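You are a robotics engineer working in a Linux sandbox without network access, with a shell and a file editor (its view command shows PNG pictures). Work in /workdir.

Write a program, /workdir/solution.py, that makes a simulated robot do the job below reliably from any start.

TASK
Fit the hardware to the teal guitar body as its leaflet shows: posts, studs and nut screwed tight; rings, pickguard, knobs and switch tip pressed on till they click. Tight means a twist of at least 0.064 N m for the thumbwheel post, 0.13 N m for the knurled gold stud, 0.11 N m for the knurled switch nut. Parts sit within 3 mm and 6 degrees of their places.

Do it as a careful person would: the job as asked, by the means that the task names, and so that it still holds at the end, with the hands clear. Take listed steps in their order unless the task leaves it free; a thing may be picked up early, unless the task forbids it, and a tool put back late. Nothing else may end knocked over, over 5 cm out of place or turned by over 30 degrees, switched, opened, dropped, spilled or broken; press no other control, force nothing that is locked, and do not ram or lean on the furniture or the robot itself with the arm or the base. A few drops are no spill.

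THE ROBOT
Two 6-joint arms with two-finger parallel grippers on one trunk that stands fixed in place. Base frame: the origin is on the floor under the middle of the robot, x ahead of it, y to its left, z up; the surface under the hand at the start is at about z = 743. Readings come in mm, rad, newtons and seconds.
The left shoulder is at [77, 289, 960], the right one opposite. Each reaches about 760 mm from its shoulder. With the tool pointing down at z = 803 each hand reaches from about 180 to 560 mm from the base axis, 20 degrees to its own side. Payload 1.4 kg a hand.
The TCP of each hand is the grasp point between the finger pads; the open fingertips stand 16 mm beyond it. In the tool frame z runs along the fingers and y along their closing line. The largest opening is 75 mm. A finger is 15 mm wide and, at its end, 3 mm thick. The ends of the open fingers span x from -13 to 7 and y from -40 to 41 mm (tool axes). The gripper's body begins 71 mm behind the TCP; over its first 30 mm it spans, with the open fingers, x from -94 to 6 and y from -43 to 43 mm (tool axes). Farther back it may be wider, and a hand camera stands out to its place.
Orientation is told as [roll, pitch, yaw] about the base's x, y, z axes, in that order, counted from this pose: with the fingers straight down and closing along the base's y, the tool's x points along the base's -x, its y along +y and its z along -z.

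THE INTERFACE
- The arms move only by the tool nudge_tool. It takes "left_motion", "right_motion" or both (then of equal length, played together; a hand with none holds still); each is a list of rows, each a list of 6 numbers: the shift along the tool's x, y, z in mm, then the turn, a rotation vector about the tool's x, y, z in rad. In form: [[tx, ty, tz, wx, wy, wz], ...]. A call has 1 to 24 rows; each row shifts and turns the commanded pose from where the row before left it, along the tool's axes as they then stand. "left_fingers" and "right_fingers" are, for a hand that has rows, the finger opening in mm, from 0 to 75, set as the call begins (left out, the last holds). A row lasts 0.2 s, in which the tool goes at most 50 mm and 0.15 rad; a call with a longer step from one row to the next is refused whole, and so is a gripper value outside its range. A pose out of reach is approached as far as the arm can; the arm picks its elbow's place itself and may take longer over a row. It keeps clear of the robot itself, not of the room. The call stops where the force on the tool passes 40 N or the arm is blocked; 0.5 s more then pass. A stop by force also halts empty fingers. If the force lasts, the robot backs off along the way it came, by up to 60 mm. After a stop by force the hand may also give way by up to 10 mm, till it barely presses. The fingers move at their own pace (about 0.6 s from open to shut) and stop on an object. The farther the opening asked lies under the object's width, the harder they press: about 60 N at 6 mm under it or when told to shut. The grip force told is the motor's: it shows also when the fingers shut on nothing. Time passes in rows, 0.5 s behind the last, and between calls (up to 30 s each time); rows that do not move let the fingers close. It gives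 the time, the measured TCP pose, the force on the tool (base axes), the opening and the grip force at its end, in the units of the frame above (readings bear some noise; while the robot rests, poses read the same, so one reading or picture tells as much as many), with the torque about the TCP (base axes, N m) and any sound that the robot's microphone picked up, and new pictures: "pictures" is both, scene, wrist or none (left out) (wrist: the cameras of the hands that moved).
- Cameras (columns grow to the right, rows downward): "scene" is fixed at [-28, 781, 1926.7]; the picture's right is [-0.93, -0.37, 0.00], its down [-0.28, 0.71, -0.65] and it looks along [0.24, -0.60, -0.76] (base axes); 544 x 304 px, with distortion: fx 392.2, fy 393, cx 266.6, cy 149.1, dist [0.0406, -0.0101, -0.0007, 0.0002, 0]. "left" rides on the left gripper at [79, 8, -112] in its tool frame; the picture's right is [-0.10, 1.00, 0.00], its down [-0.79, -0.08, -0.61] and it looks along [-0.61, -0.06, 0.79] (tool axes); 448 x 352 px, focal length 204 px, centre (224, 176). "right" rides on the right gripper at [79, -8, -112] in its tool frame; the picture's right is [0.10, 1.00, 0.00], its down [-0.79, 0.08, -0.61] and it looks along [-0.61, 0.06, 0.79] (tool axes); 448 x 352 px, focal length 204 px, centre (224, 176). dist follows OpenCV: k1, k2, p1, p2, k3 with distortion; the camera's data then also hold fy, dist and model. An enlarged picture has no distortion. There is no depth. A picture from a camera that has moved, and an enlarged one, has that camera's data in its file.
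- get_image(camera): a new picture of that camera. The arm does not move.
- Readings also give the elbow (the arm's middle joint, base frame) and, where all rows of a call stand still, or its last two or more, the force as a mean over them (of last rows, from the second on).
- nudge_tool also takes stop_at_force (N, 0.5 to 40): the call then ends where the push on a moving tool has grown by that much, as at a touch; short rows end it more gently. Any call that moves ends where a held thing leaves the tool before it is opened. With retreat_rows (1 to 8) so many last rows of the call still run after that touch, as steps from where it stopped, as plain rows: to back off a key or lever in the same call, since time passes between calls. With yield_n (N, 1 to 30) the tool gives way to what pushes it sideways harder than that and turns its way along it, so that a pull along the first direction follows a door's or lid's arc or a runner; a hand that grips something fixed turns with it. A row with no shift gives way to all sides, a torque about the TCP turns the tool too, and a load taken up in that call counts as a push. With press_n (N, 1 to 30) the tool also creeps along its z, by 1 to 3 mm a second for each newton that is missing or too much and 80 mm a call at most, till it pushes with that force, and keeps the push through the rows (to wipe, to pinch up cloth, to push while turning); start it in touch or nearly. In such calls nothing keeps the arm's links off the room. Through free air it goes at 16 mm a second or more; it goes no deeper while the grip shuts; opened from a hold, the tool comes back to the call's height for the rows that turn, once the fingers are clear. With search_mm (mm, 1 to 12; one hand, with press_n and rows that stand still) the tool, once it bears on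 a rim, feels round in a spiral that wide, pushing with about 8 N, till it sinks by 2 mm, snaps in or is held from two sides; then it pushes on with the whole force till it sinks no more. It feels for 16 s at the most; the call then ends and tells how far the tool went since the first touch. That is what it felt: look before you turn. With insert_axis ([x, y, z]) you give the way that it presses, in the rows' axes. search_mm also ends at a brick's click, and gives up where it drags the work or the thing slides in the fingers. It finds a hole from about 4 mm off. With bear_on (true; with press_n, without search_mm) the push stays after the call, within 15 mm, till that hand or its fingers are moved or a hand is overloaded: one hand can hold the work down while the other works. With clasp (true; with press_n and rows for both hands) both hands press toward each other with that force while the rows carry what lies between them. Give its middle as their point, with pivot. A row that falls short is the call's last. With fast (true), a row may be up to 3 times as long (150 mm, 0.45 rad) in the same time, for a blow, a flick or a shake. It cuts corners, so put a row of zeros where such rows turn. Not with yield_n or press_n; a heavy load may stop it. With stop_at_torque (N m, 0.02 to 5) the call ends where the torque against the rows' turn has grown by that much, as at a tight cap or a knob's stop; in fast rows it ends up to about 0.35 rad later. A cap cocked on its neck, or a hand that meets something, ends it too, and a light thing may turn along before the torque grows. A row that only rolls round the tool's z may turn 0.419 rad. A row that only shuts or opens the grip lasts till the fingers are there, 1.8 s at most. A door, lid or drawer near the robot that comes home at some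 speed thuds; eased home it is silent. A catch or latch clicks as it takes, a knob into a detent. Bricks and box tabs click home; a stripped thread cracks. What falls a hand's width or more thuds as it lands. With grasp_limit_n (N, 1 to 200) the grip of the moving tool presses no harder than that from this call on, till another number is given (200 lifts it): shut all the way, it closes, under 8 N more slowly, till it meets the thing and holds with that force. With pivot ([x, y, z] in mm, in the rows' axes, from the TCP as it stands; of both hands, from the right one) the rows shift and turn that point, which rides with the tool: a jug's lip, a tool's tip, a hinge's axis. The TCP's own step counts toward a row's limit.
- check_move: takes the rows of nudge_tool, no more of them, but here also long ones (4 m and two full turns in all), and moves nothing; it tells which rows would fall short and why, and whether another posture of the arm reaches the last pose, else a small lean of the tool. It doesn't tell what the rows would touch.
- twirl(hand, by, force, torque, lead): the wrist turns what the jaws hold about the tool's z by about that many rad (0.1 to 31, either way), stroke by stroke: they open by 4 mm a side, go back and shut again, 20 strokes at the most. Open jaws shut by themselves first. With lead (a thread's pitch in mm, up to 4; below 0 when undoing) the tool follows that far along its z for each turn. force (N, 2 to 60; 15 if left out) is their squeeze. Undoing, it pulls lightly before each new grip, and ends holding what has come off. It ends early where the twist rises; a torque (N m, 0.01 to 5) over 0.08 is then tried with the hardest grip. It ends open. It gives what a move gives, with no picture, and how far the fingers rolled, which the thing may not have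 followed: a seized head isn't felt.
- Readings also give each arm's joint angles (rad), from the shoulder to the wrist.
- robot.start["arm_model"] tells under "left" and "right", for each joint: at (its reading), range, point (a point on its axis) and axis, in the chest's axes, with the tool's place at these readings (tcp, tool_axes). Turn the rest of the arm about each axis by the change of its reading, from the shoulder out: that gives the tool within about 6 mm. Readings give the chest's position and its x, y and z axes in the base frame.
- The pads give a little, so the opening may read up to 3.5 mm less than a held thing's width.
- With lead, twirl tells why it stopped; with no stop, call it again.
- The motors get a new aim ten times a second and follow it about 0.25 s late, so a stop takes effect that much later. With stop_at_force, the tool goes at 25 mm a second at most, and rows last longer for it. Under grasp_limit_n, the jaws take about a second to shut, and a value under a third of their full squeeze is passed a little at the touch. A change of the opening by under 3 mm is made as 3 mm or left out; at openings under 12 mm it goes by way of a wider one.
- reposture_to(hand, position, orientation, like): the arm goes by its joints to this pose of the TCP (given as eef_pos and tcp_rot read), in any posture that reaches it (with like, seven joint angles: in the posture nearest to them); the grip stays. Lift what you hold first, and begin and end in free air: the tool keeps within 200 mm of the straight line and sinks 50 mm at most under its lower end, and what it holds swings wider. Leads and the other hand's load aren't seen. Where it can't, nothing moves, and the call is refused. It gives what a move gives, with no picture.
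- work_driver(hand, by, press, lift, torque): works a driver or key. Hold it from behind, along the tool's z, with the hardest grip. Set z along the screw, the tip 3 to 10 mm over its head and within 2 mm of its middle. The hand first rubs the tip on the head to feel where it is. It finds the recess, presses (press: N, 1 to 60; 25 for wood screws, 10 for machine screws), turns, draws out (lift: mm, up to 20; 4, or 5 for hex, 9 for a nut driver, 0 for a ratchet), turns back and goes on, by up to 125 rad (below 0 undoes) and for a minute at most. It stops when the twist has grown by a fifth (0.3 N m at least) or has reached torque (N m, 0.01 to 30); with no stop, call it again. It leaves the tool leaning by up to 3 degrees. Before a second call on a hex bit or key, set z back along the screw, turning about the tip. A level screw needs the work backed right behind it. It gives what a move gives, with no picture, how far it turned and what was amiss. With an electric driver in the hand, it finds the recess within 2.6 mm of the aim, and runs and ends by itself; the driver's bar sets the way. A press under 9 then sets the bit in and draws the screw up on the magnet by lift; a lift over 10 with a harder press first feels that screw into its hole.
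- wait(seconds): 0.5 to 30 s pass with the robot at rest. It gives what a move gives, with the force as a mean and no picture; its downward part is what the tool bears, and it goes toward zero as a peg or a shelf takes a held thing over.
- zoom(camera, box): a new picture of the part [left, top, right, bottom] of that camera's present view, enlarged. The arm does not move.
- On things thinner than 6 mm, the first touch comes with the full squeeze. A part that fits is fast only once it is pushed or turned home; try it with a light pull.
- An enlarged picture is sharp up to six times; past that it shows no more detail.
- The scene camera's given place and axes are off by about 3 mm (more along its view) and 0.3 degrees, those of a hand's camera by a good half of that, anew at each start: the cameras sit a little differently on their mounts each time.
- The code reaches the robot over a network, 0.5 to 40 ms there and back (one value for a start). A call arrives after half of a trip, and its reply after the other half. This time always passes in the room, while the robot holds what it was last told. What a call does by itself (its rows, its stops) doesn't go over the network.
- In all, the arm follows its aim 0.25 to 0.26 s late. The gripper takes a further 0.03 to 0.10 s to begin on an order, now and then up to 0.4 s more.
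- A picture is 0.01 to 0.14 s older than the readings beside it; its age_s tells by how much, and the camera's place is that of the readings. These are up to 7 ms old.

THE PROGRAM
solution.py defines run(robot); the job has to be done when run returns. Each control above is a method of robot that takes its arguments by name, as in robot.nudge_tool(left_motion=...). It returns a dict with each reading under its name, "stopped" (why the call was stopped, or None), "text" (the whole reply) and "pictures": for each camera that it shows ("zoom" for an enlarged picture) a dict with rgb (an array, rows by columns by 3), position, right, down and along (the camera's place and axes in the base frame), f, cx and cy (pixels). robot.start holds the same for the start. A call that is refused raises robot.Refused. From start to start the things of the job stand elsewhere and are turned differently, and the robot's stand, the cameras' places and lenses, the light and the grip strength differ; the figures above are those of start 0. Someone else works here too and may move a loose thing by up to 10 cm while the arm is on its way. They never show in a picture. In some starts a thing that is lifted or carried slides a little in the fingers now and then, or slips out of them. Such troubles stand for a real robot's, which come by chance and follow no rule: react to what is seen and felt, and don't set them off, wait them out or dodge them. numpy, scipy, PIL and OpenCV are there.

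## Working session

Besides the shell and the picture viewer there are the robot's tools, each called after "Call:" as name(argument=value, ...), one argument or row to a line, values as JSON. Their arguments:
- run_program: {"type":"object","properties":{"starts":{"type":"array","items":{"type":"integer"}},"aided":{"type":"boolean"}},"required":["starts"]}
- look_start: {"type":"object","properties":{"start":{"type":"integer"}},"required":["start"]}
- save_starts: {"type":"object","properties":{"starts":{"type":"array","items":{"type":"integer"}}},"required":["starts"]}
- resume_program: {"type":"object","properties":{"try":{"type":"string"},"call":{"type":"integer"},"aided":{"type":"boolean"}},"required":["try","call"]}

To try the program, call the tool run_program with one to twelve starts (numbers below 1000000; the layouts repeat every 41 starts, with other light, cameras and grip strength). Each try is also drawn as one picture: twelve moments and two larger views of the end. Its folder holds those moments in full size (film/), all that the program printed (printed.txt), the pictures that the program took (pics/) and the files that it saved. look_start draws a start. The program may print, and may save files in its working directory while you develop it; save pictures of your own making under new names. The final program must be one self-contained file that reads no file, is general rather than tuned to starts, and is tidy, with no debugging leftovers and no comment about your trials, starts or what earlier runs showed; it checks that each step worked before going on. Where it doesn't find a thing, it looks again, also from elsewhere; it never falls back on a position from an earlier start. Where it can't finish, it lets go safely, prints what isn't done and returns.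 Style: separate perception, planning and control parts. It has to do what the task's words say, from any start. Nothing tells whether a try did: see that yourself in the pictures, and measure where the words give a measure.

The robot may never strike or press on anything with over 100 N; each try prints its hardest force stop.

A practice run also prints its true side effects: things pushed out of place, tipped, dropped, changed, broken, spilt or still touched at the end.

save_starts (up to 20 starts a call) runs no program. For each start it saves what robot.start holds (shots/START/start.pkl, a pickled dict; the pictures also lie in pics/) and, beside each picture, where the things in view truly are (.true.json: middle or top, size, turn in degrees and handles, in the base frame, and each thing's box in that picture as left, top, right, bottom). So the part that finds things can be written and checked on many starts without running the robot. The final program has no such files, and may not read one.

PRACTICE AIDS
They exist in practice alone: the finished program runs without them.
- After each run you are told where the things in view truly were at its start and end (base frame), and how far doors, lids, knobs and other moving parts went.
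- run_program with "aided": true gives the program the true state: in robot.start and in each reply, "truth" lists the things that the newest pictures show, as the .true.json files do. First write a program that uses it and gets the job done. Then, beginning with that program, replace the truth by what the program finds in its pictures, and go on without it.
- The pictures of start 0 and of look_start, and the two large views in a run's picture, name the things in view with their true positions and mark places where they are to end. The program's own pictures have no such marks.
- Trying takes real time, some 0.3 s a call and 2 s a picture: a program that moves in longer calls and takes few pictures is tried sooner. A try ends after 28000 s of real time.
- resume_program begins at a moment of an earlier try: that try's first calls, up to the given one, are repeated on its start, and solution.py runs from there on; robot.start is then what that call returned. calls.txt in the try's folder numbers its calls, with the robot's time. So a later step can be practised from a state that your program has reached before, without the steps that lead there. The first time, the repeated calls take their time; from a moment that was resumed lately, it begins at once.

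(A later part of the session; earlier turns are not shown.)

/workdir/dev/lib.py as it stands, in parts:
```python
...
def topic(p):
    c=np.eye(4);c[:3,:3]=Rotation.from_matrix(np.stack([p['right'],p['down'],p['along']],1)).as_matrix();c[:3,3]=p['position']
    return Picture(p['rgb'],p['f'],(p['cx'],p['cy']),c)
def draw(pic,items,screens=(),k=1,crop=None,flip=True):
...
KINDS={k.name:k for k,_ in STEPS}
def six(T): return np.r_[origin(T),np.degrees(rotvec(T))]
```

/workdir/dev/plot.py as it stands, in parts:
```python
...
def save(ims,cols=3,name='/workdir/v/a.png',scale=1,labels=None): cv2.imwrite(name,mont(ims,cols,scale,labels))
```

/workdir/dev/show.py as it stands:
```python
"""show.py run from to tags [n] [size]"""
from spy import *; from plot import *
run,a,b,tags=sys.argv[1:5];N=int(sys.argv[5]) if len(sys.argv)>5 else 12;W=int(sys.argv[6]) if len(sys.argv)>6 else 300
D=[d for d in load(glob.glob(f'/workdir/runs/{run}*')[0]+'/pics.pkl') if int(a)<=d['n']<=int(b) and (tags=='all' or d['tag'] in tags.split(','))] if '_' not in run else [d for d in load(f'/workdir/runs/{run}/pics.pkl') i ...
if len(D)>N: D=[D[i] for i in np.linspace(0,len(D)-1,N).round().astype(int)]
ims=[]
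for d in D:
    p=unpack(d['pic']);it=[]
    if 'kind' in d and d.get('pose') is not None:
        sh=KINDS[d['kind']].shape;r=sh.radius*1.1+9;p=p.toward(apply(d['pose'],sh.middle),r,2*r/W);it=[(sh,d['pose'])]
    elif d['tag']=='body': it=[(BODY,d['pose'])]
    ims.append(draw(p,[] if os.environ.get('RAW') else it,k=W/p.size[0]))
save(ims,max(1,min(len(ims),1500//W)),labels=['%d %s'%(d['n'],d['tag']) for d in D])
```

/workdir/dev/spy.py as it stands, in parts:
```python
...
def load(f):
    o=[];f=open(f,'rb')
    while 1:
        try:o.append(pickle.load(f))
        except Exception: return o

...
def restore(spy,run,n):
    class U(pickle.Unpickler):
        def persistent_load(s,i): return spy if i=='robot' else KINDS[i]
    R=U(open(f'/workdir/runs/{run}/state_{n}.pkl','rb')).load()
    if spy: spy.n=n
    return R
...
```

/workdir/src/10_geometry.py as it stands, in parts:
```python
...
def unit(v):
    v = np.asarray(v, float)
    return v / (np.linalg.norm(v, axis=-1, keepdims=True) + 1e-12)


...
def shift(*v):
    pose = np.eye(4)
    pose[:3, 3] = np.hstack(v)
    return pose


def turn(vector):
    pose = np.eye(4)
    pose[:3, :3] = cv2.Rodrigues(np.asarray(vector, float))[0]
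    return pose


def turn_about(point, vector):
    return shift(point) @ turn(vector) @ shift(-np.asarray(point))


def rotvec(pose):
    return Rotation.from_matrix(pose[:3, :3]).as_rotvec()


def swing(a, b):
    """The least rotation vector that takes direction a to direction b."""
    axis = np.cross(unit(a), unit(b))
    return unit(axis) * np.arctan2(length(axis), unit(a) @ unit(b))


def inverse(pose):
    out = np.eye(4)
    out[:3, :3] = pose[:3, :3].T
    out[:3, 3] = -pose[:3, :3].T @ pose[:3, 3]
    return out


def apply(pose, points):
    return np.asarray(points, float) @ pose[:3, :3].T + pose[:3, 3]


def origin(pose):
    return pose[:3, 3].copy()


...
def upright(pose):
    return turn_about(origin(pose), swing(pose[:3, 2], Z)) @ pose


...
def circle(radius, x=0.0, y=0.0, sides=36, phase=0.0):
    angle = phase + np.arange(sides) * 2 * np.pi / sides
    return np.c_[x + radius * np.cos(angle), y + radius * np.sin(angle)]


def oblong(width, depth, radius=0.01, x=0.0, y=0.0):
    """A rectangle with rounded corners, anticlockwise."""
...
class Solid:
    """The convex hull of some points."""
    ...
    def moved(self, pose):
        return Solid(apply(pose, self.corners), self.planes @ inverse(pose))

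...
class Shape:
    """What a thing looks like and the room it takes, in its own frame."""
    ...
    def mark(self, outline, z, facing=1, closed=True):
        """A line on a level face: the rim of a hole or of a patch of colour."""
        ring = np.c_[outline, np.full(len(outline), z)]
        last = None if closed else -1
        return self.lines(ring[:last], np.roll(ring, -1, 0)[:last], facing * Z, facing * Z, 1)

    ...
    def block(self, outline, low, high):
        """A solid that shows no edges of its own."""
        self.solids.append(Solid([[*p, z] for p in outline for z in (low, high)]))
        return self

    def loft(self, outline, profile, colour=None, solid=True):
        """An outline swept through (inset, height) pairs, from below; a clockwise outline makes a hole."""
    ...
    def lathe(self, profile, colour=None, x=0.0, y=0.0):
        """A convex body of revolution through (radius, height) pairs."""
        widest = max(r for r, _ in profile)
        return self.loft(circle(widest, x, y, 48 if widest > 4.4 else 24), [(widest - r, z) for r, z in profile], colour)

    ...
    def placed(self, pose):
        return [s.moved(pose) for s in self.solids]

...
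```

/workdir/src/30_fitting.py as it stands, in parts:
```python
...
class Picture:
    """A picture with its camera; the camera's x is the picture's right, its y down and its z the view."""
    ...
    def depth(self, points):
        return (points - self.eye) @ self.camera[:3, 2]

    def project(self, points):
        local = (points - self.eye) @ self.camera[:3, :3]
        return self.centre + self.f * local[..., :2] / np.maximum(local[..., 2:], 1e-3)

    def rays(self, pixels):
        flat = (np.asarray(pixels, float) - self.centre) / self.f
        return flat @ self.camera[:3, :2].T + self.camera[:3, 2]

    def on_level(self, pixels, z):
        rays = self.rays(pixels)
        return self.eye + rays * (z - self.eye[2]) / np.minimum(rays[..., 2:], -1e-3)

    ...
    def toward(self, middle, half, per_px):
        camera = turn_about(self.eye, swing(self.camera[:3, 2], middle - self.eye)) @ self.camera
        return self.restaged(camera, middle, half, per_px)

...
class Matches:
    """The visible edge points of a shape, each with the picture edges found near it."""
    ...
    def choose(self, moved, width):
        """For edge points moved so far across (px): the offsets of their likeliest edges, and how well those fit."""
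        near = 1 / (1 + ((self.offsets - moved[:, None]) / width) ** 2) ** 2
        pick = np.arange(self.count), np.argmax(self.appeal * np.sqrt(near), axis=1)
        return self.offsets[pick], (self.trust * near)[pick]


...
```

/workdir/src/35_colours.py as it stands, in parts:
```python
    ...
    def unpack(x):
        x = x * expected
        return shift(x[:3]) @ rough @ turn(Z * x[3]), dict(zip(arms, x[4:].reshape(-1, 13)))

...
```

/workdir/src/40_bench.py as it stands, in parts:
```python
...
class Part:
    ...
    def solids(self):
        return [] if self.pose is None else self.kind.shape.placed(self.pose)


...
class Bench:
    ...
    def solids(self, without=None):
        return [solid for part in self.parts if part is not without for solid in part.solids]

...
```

View /workdir/v/a.png

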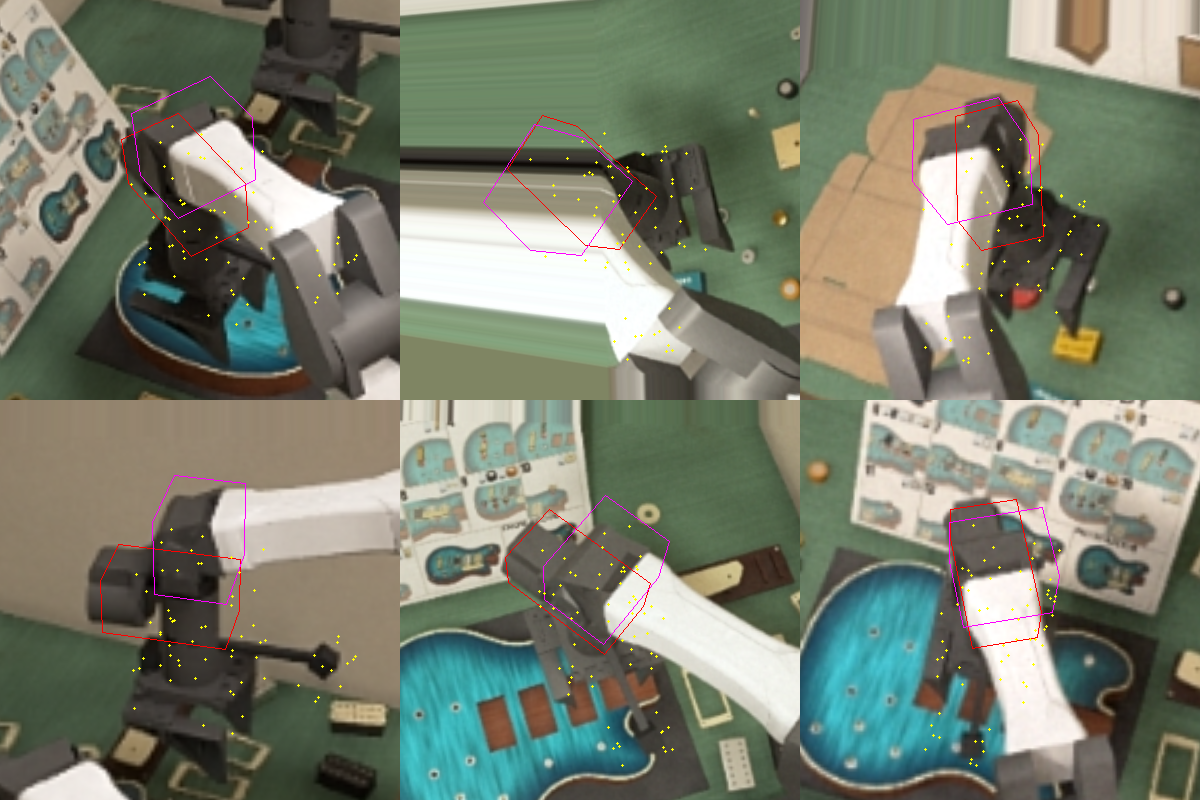

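```bash
cd /workdir/dev; cat > d44.py <<'EOF'
from spy import *; from plot import *
ims=[]
for st,n in ((16,102),(10,103)):
    b=restore(None,f'021_start{st}',n).bench
    D=[d for d in load(f'../runs/021_start{st}/pics.pkl') if d['tag']=='survey']
    for i in (0,4,5):
        p=unpack(D[i]['pic']);im=np.ascontiguousarray(p.rgb[...,::-1])
        for xx in (-246,178):
            for ang,c in ((0,(0,255,255)),(50,(255,0,0)),(60,(0,0,255)),(70,(255,0,255))):
                a=np.radians(ang);L=np.array([[xx,196+s*np.cos(a),-45+s*np.sin(a)] for s in range(0,301,20)]);Q=apply(b.body,L);Q=Q[p.depth(Q)>40]
                cv2.polylines(im,[np.int32(p.project(Q))],0,c,2)
        ims.append(cv2.resize(im,None,fx=.36,fy=.36,interpolation=cv2.INTER_AREA))
save(ims,2)
EOF
python3 d44.py
```

```text
(no output)
```

View /workdir/v/a.png

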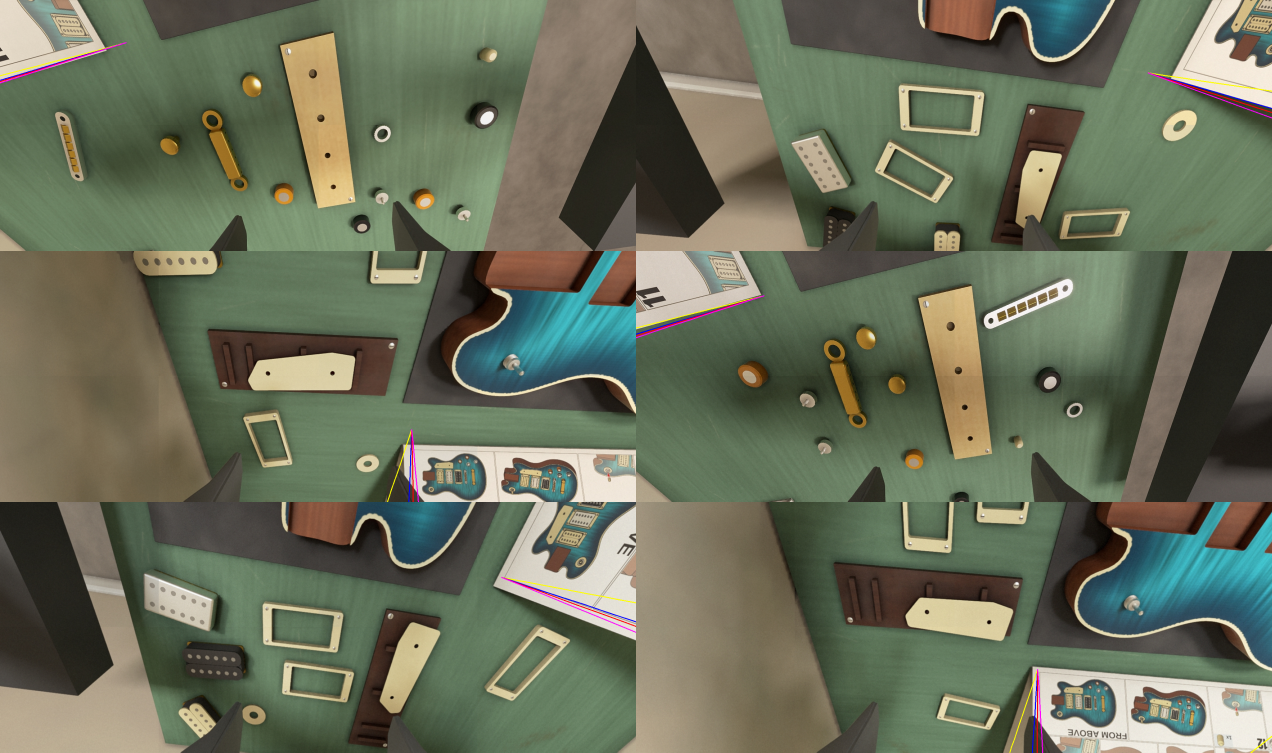

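```bash
cd /workdir/dev; cat > d45.py <<'EOF'
from spy import *; from plot import *
p=topic(pickle.load(open('../shots/0/start.pkl','rb'))['pictures']['scene'])
a=p.on_level([161.5,178],740);r=p.rays([104.5,57]);b=p.eye+r*(a[1]-p.eye[1])/r[1];print(a,b,np.degrees(np.arctan2(b[2]-a[2],b[0]-a[0])))
EOF
python3 d45.py
cat > calib.py <<'EOF'
"""parametric model refinement from body-relative views"""
from spy import *; from plot import *
from scipy.spatial import cKDTree
def views(run,ns,exact=(),loose=()):
    """close picture n-1 + body picture n -> (picture in the body frame, part pose in body frame)"""
    D=load(f'/workdir/runs/{run}/pics.pkl');o=[];G=Shape().add(BODY,np.eye(4))
    for k,s in exact: G.add(k.shape,s)
    for k,s in loose: G.solids+=k.shape.placed(s)
    for a,d in zip(D,D[1:]):
        if d['tag']=='body' and d['n'] in ns:
            p,c=unpack(d['pic']),unpack(a['pic']);k=KINDS[a['kind']];g=d['pose'];pl=apply(inverse(g),origin(a['pose']));level=turn_about(apply(g,pl),swing(g[:3,2],Z))@g
            s=fit(G,g,[p,c],k.shape.placed(a['pose']),(2,(.006,.006,.02)),(5,3,3),level,pl);I=inverse(s.pose)
            o.append((Picture(c.rgb,c.f,c.centre,I@c.camera,[h.moved(I) for h in c.hand]+G.solids+[BODY_SLAB]),I@a['pose']))
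    return o
def refine(make,p0,sd,groups,iters=5):
    """groups: (pictures, pose, pose sd[6])"""
    p0=np.array(p0,float);p=p0.copy();n=len(p);poses=[g[1] for g in groups];N=n+6*len(groups)
    for it in range(iters):
        sh=make(*p);dE=[]
        for i in range(n):
            for e in (1e-3,-1e-3):
                s2=make(*(p+e*np.eye(n)[i]))
                if s2.edges.shape==sh.edges.shape: dE.append((s2.edges[:,:3]-sh.edges[:,:3])/e);break
        dE=np.array(dE);tree=cKDTree(sh.edges[:,:3]);H=np.zeros((N,N));b=np.zeros(N);w=np.ones(n)/np.array(sd)**2;H[:n,:n]=np.diag(w);b[:n]=w*(p0-p);sup=[]
        for k,(pics,anchor,psd) in enumerate(groups):
            T=poses[k];sl=slice(n+6*k,n+6*k+6);w=1/np.array(psd,float)**2;H[sl,sl]+=np.diag(w);b[sl]-=w*np.r_[origin(T)-origin(anchor),rotvec(T@inverse(anchor))]
            for pic in pics:
                per=pic.f/pic.depth(origin(T));m=Matches(sh,T,[pic],[],max(3,round(per*(1.0 if it<2 else .5))));off,wt=m.choose(np.zeros(m.count),max(1.5,per*(.6 if it<2 else .25)));idx=tree.query(apply(inverse(T),m.points))[1]
                J=np.zeros((m.count,N+3));J[:,:n]=((dE[:,idx]@T[:3,:3].T)*m.slopes).sum(2).T;J[:,sl]=np.c_[m.slopes,np.cross(m.points-origin(T),m.slopes)];J[:,N:]=m.slopes
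                W=J.T*wt*m.span/3;h=W@J;g=W@off;v=unit(pic.eye-origin(T));h[N:,N:]+=np.linalg.inv(np.eye(3)*.12**2+np.outer(v,v)*.4**2);K=h[:N,N:]@np.linalg.inv(h[N:,N:])
                H+=h[:N,:N]-K@h[N:,:N];b+=g[:N]-K@g[N:];sup.append(np.average(wt,weights=m.span))
        x=np.linalg.solve(H,b);p+=x[:n]
        for k in range(len(groups)): s=x[n+6*k:n+6*k+6];poses[k]=shift(s[:3])@turn_about(origin(poses[k]),s[3:])@poses[k]
    print('p',p,'\n sd',np.sqrt(np.diag(np.linalg.inv(H)))[:n],'sup',np.array(sup))
    for T in poses: print('  ',six(T))
    sh=make(*p);ims=[]
    for (pics,_,_),T in zip(groups,poses):
        print('  refit',[origin(inverse(T)@fit(sh,T,[pic],[],(3,.05),(4,3,3)).pose).round(1) for pic in pics])
        for pic in pics: r=sh.radius*1.05+2;ims.append(draw(pic.toward(apply(T,sh.middle),r,r/185),[(sh,T)])[:368,:368])
    return ims
EOF
cat > d46.py <<'EOF'
from calib import *
def grp(V,z=None,xy=None,flat=True):
    T=upright(V[0][1]) if flat else V[0][1];T[:3,3]=np.mean([origin(v[1]) for v in V],0)
    if z is not None: T[2,3]=z
    return [v[0] for v in V],T,[1,1,.15 if z is not None else 2,.002,.002,.05]
def tail(w,l,h,e,r,b,d):
    s = Shape().loft(oblong(w, l, 2.2), [(0, 0), (0, h-2.5), (0.3, h-1.3), (1.1, h-.4), (2.15, h)])
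    for y in (-d, d): s.lathe([(r, 0), (r, e)], None, 0, y).mark(circle(b, 0, y), e)
    return s
I=[]
I+=refine(tail,[17.3,60,13.7,6.7,11,6.3,41],[.7,.7,.5,1,.3,.3,.05],[grp(views('021_start4',(142,146,149,152,155)),0)])[2:4]
def hum(w,l,h,bw,bl,bx,bh,px,py,pr,ph):
    s = Shape(1.5)
    for x in (-bx, bx): s.loft(oblong(bw, bl, 8.2, x), [(0, bh), (0, h)])
    s.loft(oblong(w, l, 6.0), [(0, 2.0), (0, bh)])
    for x in (-px, px):
        for k in range(-5, 6, 2): s.mark(circle(pr, x, k * py, 12), ph)
    return s
I+=refine(hum,[35,67,22.6,18.2,68.8,9.45,20,9.5,5.08,2.5,23],[.7,.7,.4,.3,.3,.2,1,.2,.1,.2,.2],[grp(views('021_start18',(135,139,142,145,148)),-12),grp(views('021_start10',(141,144,147,150)),-12)])[3::4]
def sil(w,l,h,px,py,pr,ph):
    s=Shape(1.5).loft(oblong(w, l, 2.6), [(0, 3.2), (0, h-2), (0.3, h-1), (1.0, h-.3), (2.1, h)])
    for x in (-px, px):
        for k in range(-5, 6, 2): s.mark(circle(pr, x, k * py, 12), ph)
    return s
I+=refine(sil,[37,69,22.6,9.5,5.08,2.5,23],[.3,.3,.4,.2,.1,.2,.2],[grp(views('021_start10',(203,207,210,213,216),loose=[STEPS[6]]),-12)])[2:3]
def ring(w,l,h,iw,il):
    s = Shape(1.5).loft(oblong(w, l, 3.1), [(0, 0), (0, h)], solid=False).loft(oblong(iw, il, 2.0)[::-1], [(0, 0), (0, h)], solid=False)
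    for sign in (-1, 1): s.block(oblong(3.8, 86, x=21 * sign), 0, h).block(oblong(42, 9.8, y=40 * sign), 0, h)
    return s
I+=refine(ring,[46.05,90,8,38,70],[.3,.3,.4,.4,.4],[grp(views('021_start18',(222,226,229,232,235),loose=[(STEPS[8][0],STEPS[8][1]@shift(Z))]),0)])[2:3]
V=views('021_start18',(322,326,329,332,335),[STEPS[11]],[(STEPS[8][0],STEPS[8][1]@shift(Z))])
T=shift(30,-71,6)
for p,_ in V[1:]: I.append(draw(p.toward(origin(T),68,68/185),[(PICKGUARD.shape,T)])[:368,:368])
V=views('021_start5',(265,268))
for p,T in V: I.append(draw(p.toward(origin(T),50,50/185),[(BRIDGE.shape,T)])[:368,:368])
save(I,4)
EOF
python3 d46.py | sed 's/array//g; s/  */ /g'
```

```text
[658.43 118.82 740.  ] [ 713.62  118.82 1272.04] 84.07834169427719
p [17.19 60.02 13.97 6.73 11.01 6.6 41.02] 
 sd [0.05 0.12 0.1 0.07 0.02 0.02 0.04] sup [0.74 0.83 0.78 0.81 0.76]
 [-150.25 0.36 0.24 0.04 0.05 -179.88]
 refit [([-0.1, 0.1, 0.4]), ([0. , 0.3, 0.6]), ([ 0.3, 0. , -0.2]), ([-0.6, -0.3, -0.9]), ([-0.1, -0. , 0.2])]
p [35.2 67.01 22.59 18.16 69.11 9.49 20.01 9.39 5.09 2.46 23.04] 
 sd [0.17 0.09 0.11 0.02 0.06 0.01 0.11 0.01 0.01 0.01 0.11] sup [0.85 0.88 0.9 0.84 0.88 0.83 0.86 0.79 0.69]
 [ 56.07 -0.45 -11.93 -0.06 -0.05 -179.92]
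 [-55.68 0.27 -12.05 0.03 0.07 179.8 ]
 refit [([0. , 0.1, 0.1]), ([0. , 0.1, 0.2]), ([ 0.1, -0. , 0.1]), ([-0. , 0.3, 0.5]), ([-0.2, -0.1, 0.3])]
 refit [([-0.1, 0. , -0. ]), ([0.4, 0.1, 0.2]), ([ 0. , -0.1, -0.2]), ([-0. , 0.3, -0.5])]
p [36.9 68.83 22.46 9.39 5.08 2.45 23.09] 
 sd [0.06 0.11 0.14 0.02 0.01 0.01 0.13] sup [0.8 0.95 0.9 0.92 0.81]
 [ -0.56 -0.64 -11.97 0.15 -0.08 179.9 ]
 refit [([0. , 0. , 0.3]), ([-0.1, -0.1, -0.1]), ([-0. , -0. , -0.2]), ([0. , 0.2, 0.2]), ([-0. , 0.1, -0.1])]
p [46.18 90.11 8.05 38.34 70.25] 
 sd [0.05 0.1 0.03 0.06 0.09] sup [0.86 0.87 0.92 0.93 0.89]
 [ 55.9 0.06 0.16 0.04 -0.52 179.98]
 refit [([-0. , -0.1, 0. ]), ([-0. , -0.2, 0.1]), ([ 0. , 0.1, -0. ]), ([-0. , 0.2, 0.4]), ([-0. , -0. , 0.2])]
```

View /workdir/v/a.png

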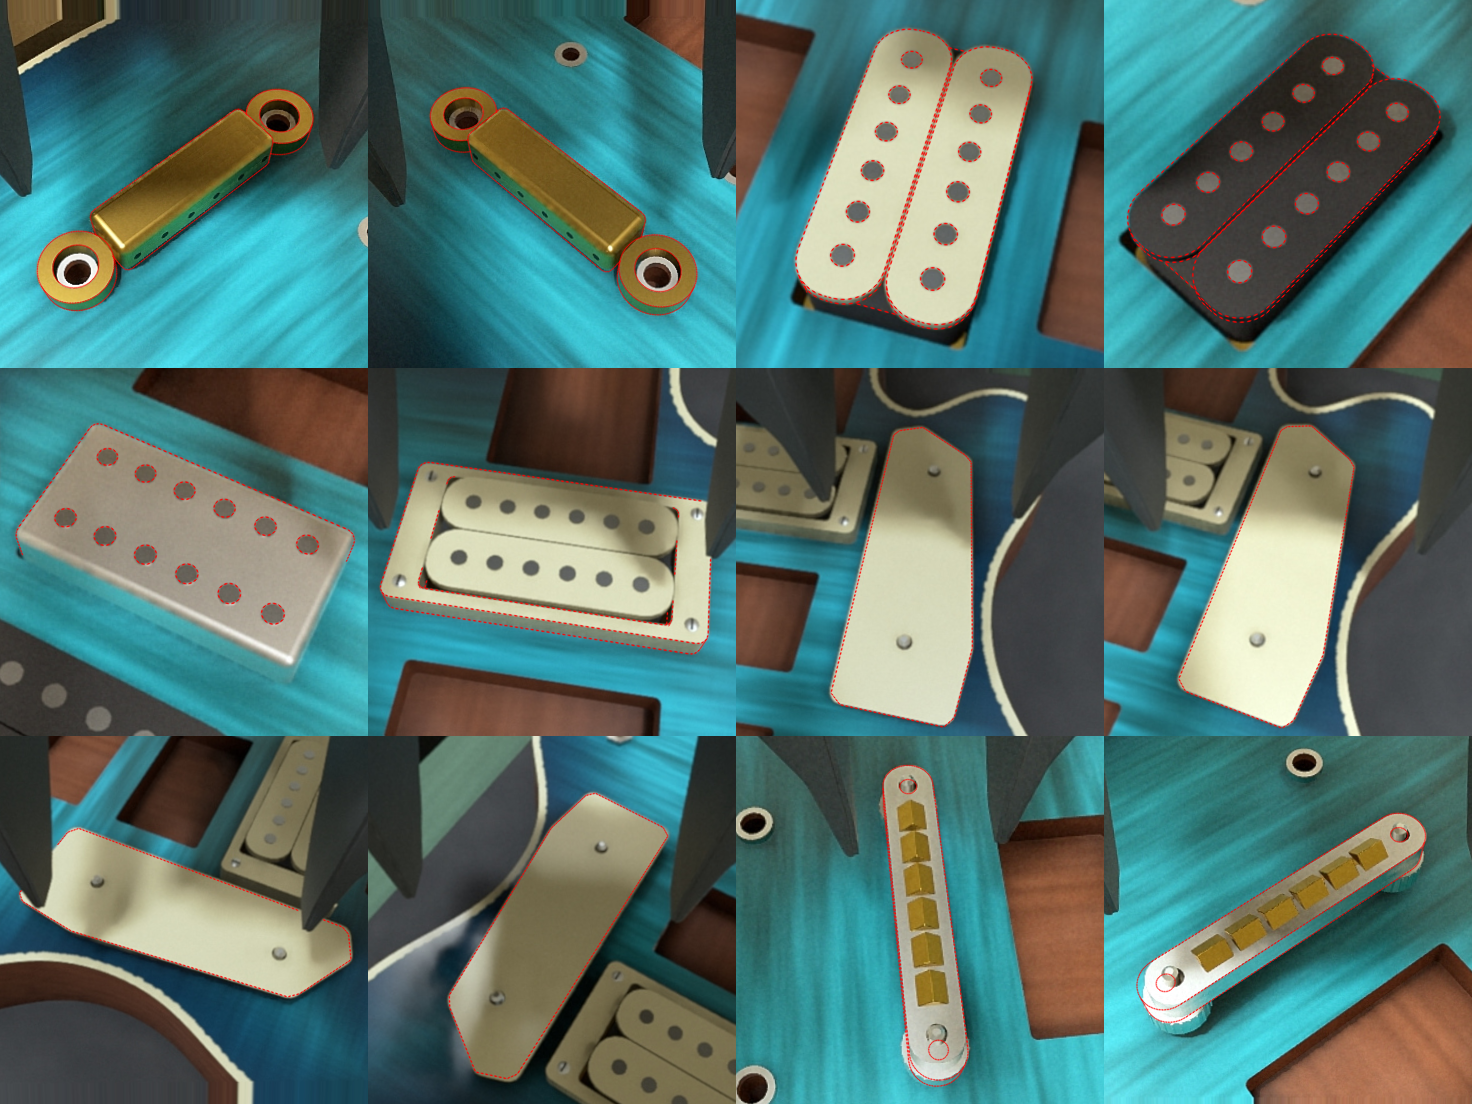

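```bash
cd /workdir/dev; cat > d45.py <<'EOF'
from spy import *; from plot import *
p=topic(pickle.load(open('../shots/0/start.pkl','rb'))['pictures']['scene'])
m=(p.rgb.min(2)>150).astype('u1');m[:,225:]=0;m[150:,:120]=0;m[:,:85]=0;m[185:]=0;m=cv2.morphologyEx(m,cv2.MORPH_CLOSE,np.ones((3,3)))
c=max(cv2.findContours(m,0,1)[0],key=cv2.contourArea);q=cv2.approxPolyDP(cv2.convexHull(c),4,1)[:,0];print(q.tolist())
a=p.on_level(q[q[:,1].argmax()],740);r=p.rays(q[q[:,0].argmin()]);b=p.eye+r*(a[1]-p.eye[1])/r[1];print(a,b,np.degrees(np.arctan2(b[2]-a[2],b[0]-a[0])))
EOF
python3 d45.py
cat > d47.py <<'EOF'
from calib import *
I=[]
rim=np.array([(-60.13, -15.98), (-56.97, -18.74), (-34.39, -22.01), (43.6, -13.88), (46.99, -11.13),(59.45, 8.25), (56.02, 17.69), (53.2, 19.66), (-55.43, 19.66), (-58.46, 16.15)])
def guard(*p):
    return Shape(1.5).loft(np.reshape(p[:20],(-1,2)),[(0,0),(0,p[20])])
V=views('021_start18',(322,326,329,332,335),[STEPS[11]],[(STEPS[8][0],STEPS[8][1]@shift(Z))])
I+=refine(guard,[*rim.ravel(),3],[.6]*20+[.3],[([v[0] for v in V],shift(30,-71,6),[.02,.02,.05,.001,.001,.001])],8)[1:]
def bridge(w,l,h,r,sw,sl,sp,*xs):
    s = Shape().loft(oblong(w, l, 6.85), [(0, 0), (0, h)])
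    for y in (-37, 37): s.mark(circle(r, 0, y, 24), h)
    for k,x in zip(range(-5,6,2),xs):
        o=oblong(sw,sl,x=x,y=k*sp)
        for i in (1,3): s.mark(np.roll(o,-i,0)[:2],h,closed=False)
        s.solids.append(Solid([[*p,h] for p in o]+[[x,k*sp+d*sl/2,h+3] for d in(-1,1)]))
    return s
ex=[(POST,STEPS[i][1]@shift(Z*3.1)) for i in(0,1)]
V=views('021_start5',(265,268,271,274),ex);V2=views('021_start5',(200,),ex)
I+=refine(bridge,[14,88.1,9,2.5,8,8.6,5.2]+[0]*6,[.3,.3,.3,.3,1,.3,.1]+[.6]*6,[([v[0] for v in V],shift(-102,0,11.5),[.3,.3,.3,.01,.01,.01]),([V2[0][0]],V2[0][1]@turn(Z*np.pi*(V2[0][1][0,0]<0)),[1,1,1,.02,.02,.02])],8)
save(I,5)
EOF
python3 d47.py | sed 's/array//g; s/  */ /g'
```

```text
[[164, 46], [201, 97], [197, 117], [158, 175], [102, 116]]
[678.08 111.62 740.  ] [834.4  111.62 994.24] 58.414850192233686
p [-59.97 -15.97 -57.25 -18.66 -34.76 -22.26 44.15 -14.19 47.04 -11.46 60.13 8.33 56.92 18.42 53.84 20.48 -55.86 20.19 -58.34 17.09 2.63] 
 sd [0.1 0.2 0.22 0.11 0.27 0.08 0.31 0.09 0.32 0.43 0.14 0.2 0.21 0.31 0.35 0.09 0.17 0.09 0.1 0.24 0.11] sup [0.78 0.83 0.86 0.63 0.75]
 [ 30. -71. 6.08 0.01 0.06 -0.01]
 refit [([ 0. , -0. , 0.3]), ([0.2, 0. , 0.4]), ([0.2, 0. , 0.1]), ([-0.2, 0.3, -0.2]), ([-0.5, -0.3, -0.7])]
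p [14.14 88.13 9. 2.65 7.69 8.6 5.2 0.03 0.03 0.02 0.02 0.02 0.04] 
 sd [0.03 0.09 0.07 0.04 0.03 0.3 0.1 0.03 0.03 0.04 0.04 0.04 0.04] sup [0.92 0.9 0.93 0.93 0.88]
 [-101.73 0.5 11.54 -0.01 -0.07 -0. ]
 [-101.39 0.48 33.92 0.19 0.75 0.08]
 refit [([ 0.1, -0. , 0.3]), ([ 0.1, -0. , 0.1]), ([-0. , 0. , 0.1]), ([-0. , -0. , -0.1])]
 refit [([ 0. , 0.1, -0.2])]
```

View /workdir/v/a.png

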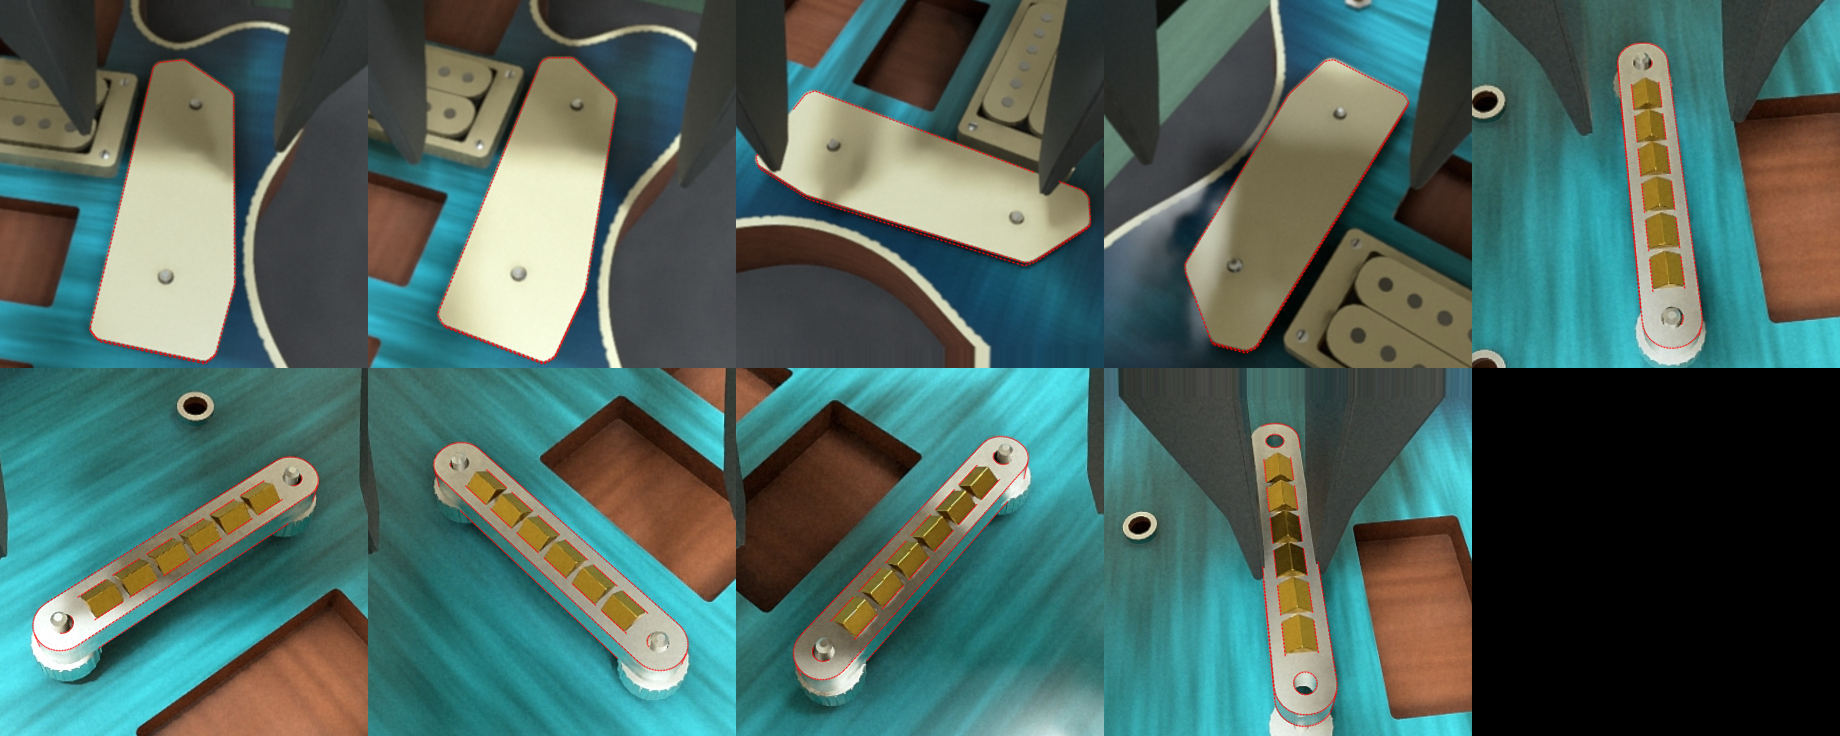

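```bash
cd /workdir/dev; cat > d48.py <<'EOF'
from calib import *
S={}
for f in glob.glob('../runs/021_*/calls.pkl'):
    for c in load(f):
        for t in c[4].get('truth') or []: S.setdefault(t['name'],t)
print({n:t.get('size') for n,t in S.items() if 'hum' not in n});print([t for n,t in S.items() if 'tip' in n or 'body' in n])
print([[(t['centre'],t['foot_top_z']) for t in c[4].get('truth') or [] if 'tip' in t['name']] for c in load('../runs/021_start19/calls.pkl') if c[0] in (127,145,148,151,154,188,194,224)])
print([(c[0],c[4]['right_eef_pos'][2],c[4]['right_contact_force'][2],np.array(c[2]['right_motion'])[:,2].sum().round(1)) for c in load('../runs/021_start19/calls.pkl') if c[0] in (146,149,152,155,166,186)])
EOF
python3 d48.py; python3 show.py 021_start19 127 190 part,grip 10 300
```

```text
{'saddle bridge': [14.0, 88.0, 12.0], 'gold tailpiece': [22.0, 104.0, 14.0], 'round switch plate': [34.0, 34.0, 3.0], 'knurled gold stud': [19.0, 19.0, 26.0], 'pickup ring': [46.0, 90.0, 8.0], 'cream pickguard': [119.0, 42.0, 3.0], 'amber volume knob': [25.0, 25.0, 16.0], 'black tone knob': [25.0, 25.0, 16.0]}
[]
[[], [], [], [], [], [], [], []]
[(146, 837.9, 1.6, np.float64(7.5)), (149, 836.3, 1.4, np.float64(0.2)), (152, 835.7, 3.2, np.float64(8.3)), (155, 837.3, -1.4, np.float64(-22.9)), (166, 835.9, 4.6, np.float64(8.1)), (186, 833.4, 3.5, np.float64(21.8))]
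```

View /workdir/v/a.png

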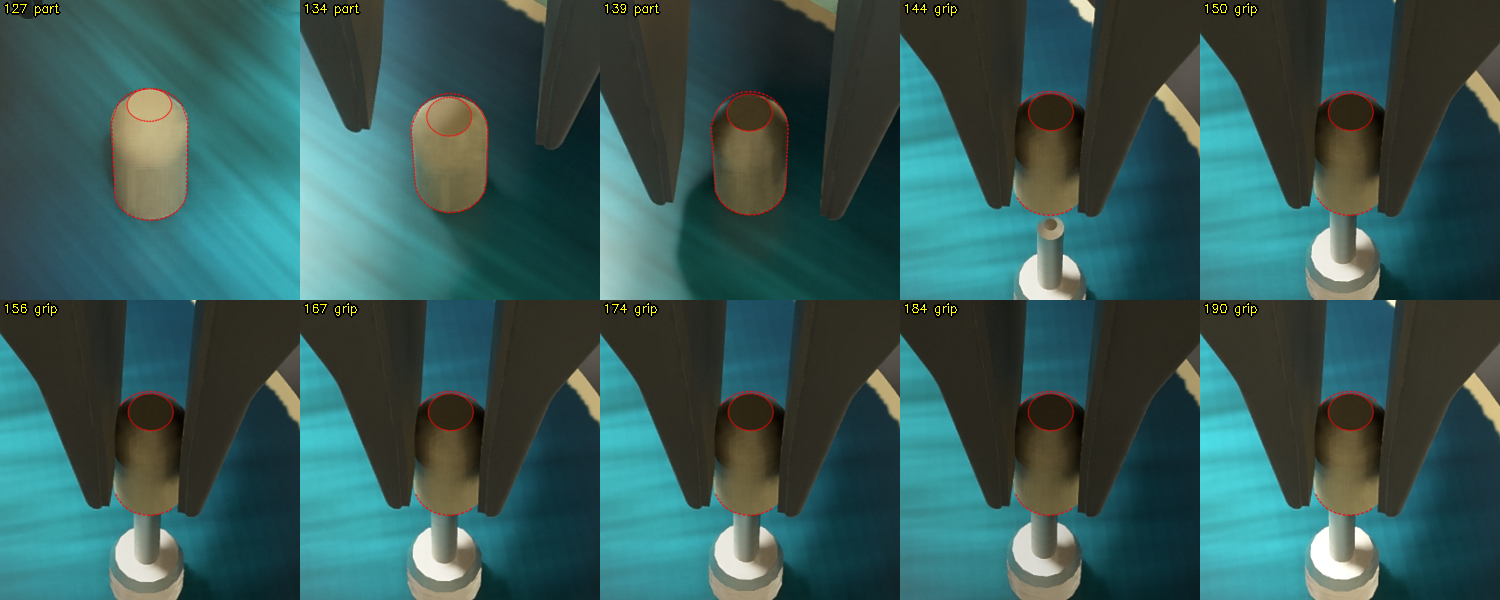

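```bash
cd /workdir/dev; cat > d49.py <<'EOF'
from calib import *
D={(d['n']):d for d in load('../runs/021_start19/pics.pkl')}
def tip(r,h,c): return Shape().lathe([(r,0)]+[(r*np.cos(a),h-c+c*np.sin(a)) for a in np.radians(np.arange(0,81,13))])
I=[]
ns=[n for n,d in D.items() if d['tag']=='part' and n>110]
print(ns)
I+=refine(tip,[5.05,18,5],[.005,1,1],[([unpack(D[n]['pic'])],upright(D[n]['pose']),[3,3,3,.01,.01,.01]) for n in ns],8)
g=views('021_start19',(154,));print(six(g[0][1]),six(inverse(D[153]['tool'])@D[153]['pose']),six(D[139]['tool']),six(inverse(D[139]['tool'])@D[139]['pose']))
save([i[::2,::2] for i in I],9)
EOF
python3 d49.py | grep -v refit
```

```text
[115, 117, 127, 131, 134, 137, 139]
p [ 5.05 18.1   4.67] 
 sd [0.   0.08 0.15] sup [0.82 0.83 0.91 0.95 0.91 0.87 0.87]
   [564.03  81.67 739.84   0.37   0.06  -1.25]
   [564.51  81.34 740.12   0.35   0.03  -1.64]
   [431.39 -28.42 787.44  -0.06  -0.14   0.09]
   [437.55 -31.5  793.53   0.33  -0.08   0.29]
   [436.2  -31.82 791.95   0.51   0.02   0.44]
   [436.37 -31.57 790.46   0.31   0.28   0.79]
   [436.38 -31.78 790.47   0.49   0.28   1.08]
[115.9   84.81  30.61  -0.07  -0.01  45.97] [ -1.84  -0.09  21.42 155.26 -90.68   1.07] [436.65 -32.15 809.68 156.18 -89.21   0.18] [  -0.85    0.04   19.78 -154.74   90.37   -1.19]
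```

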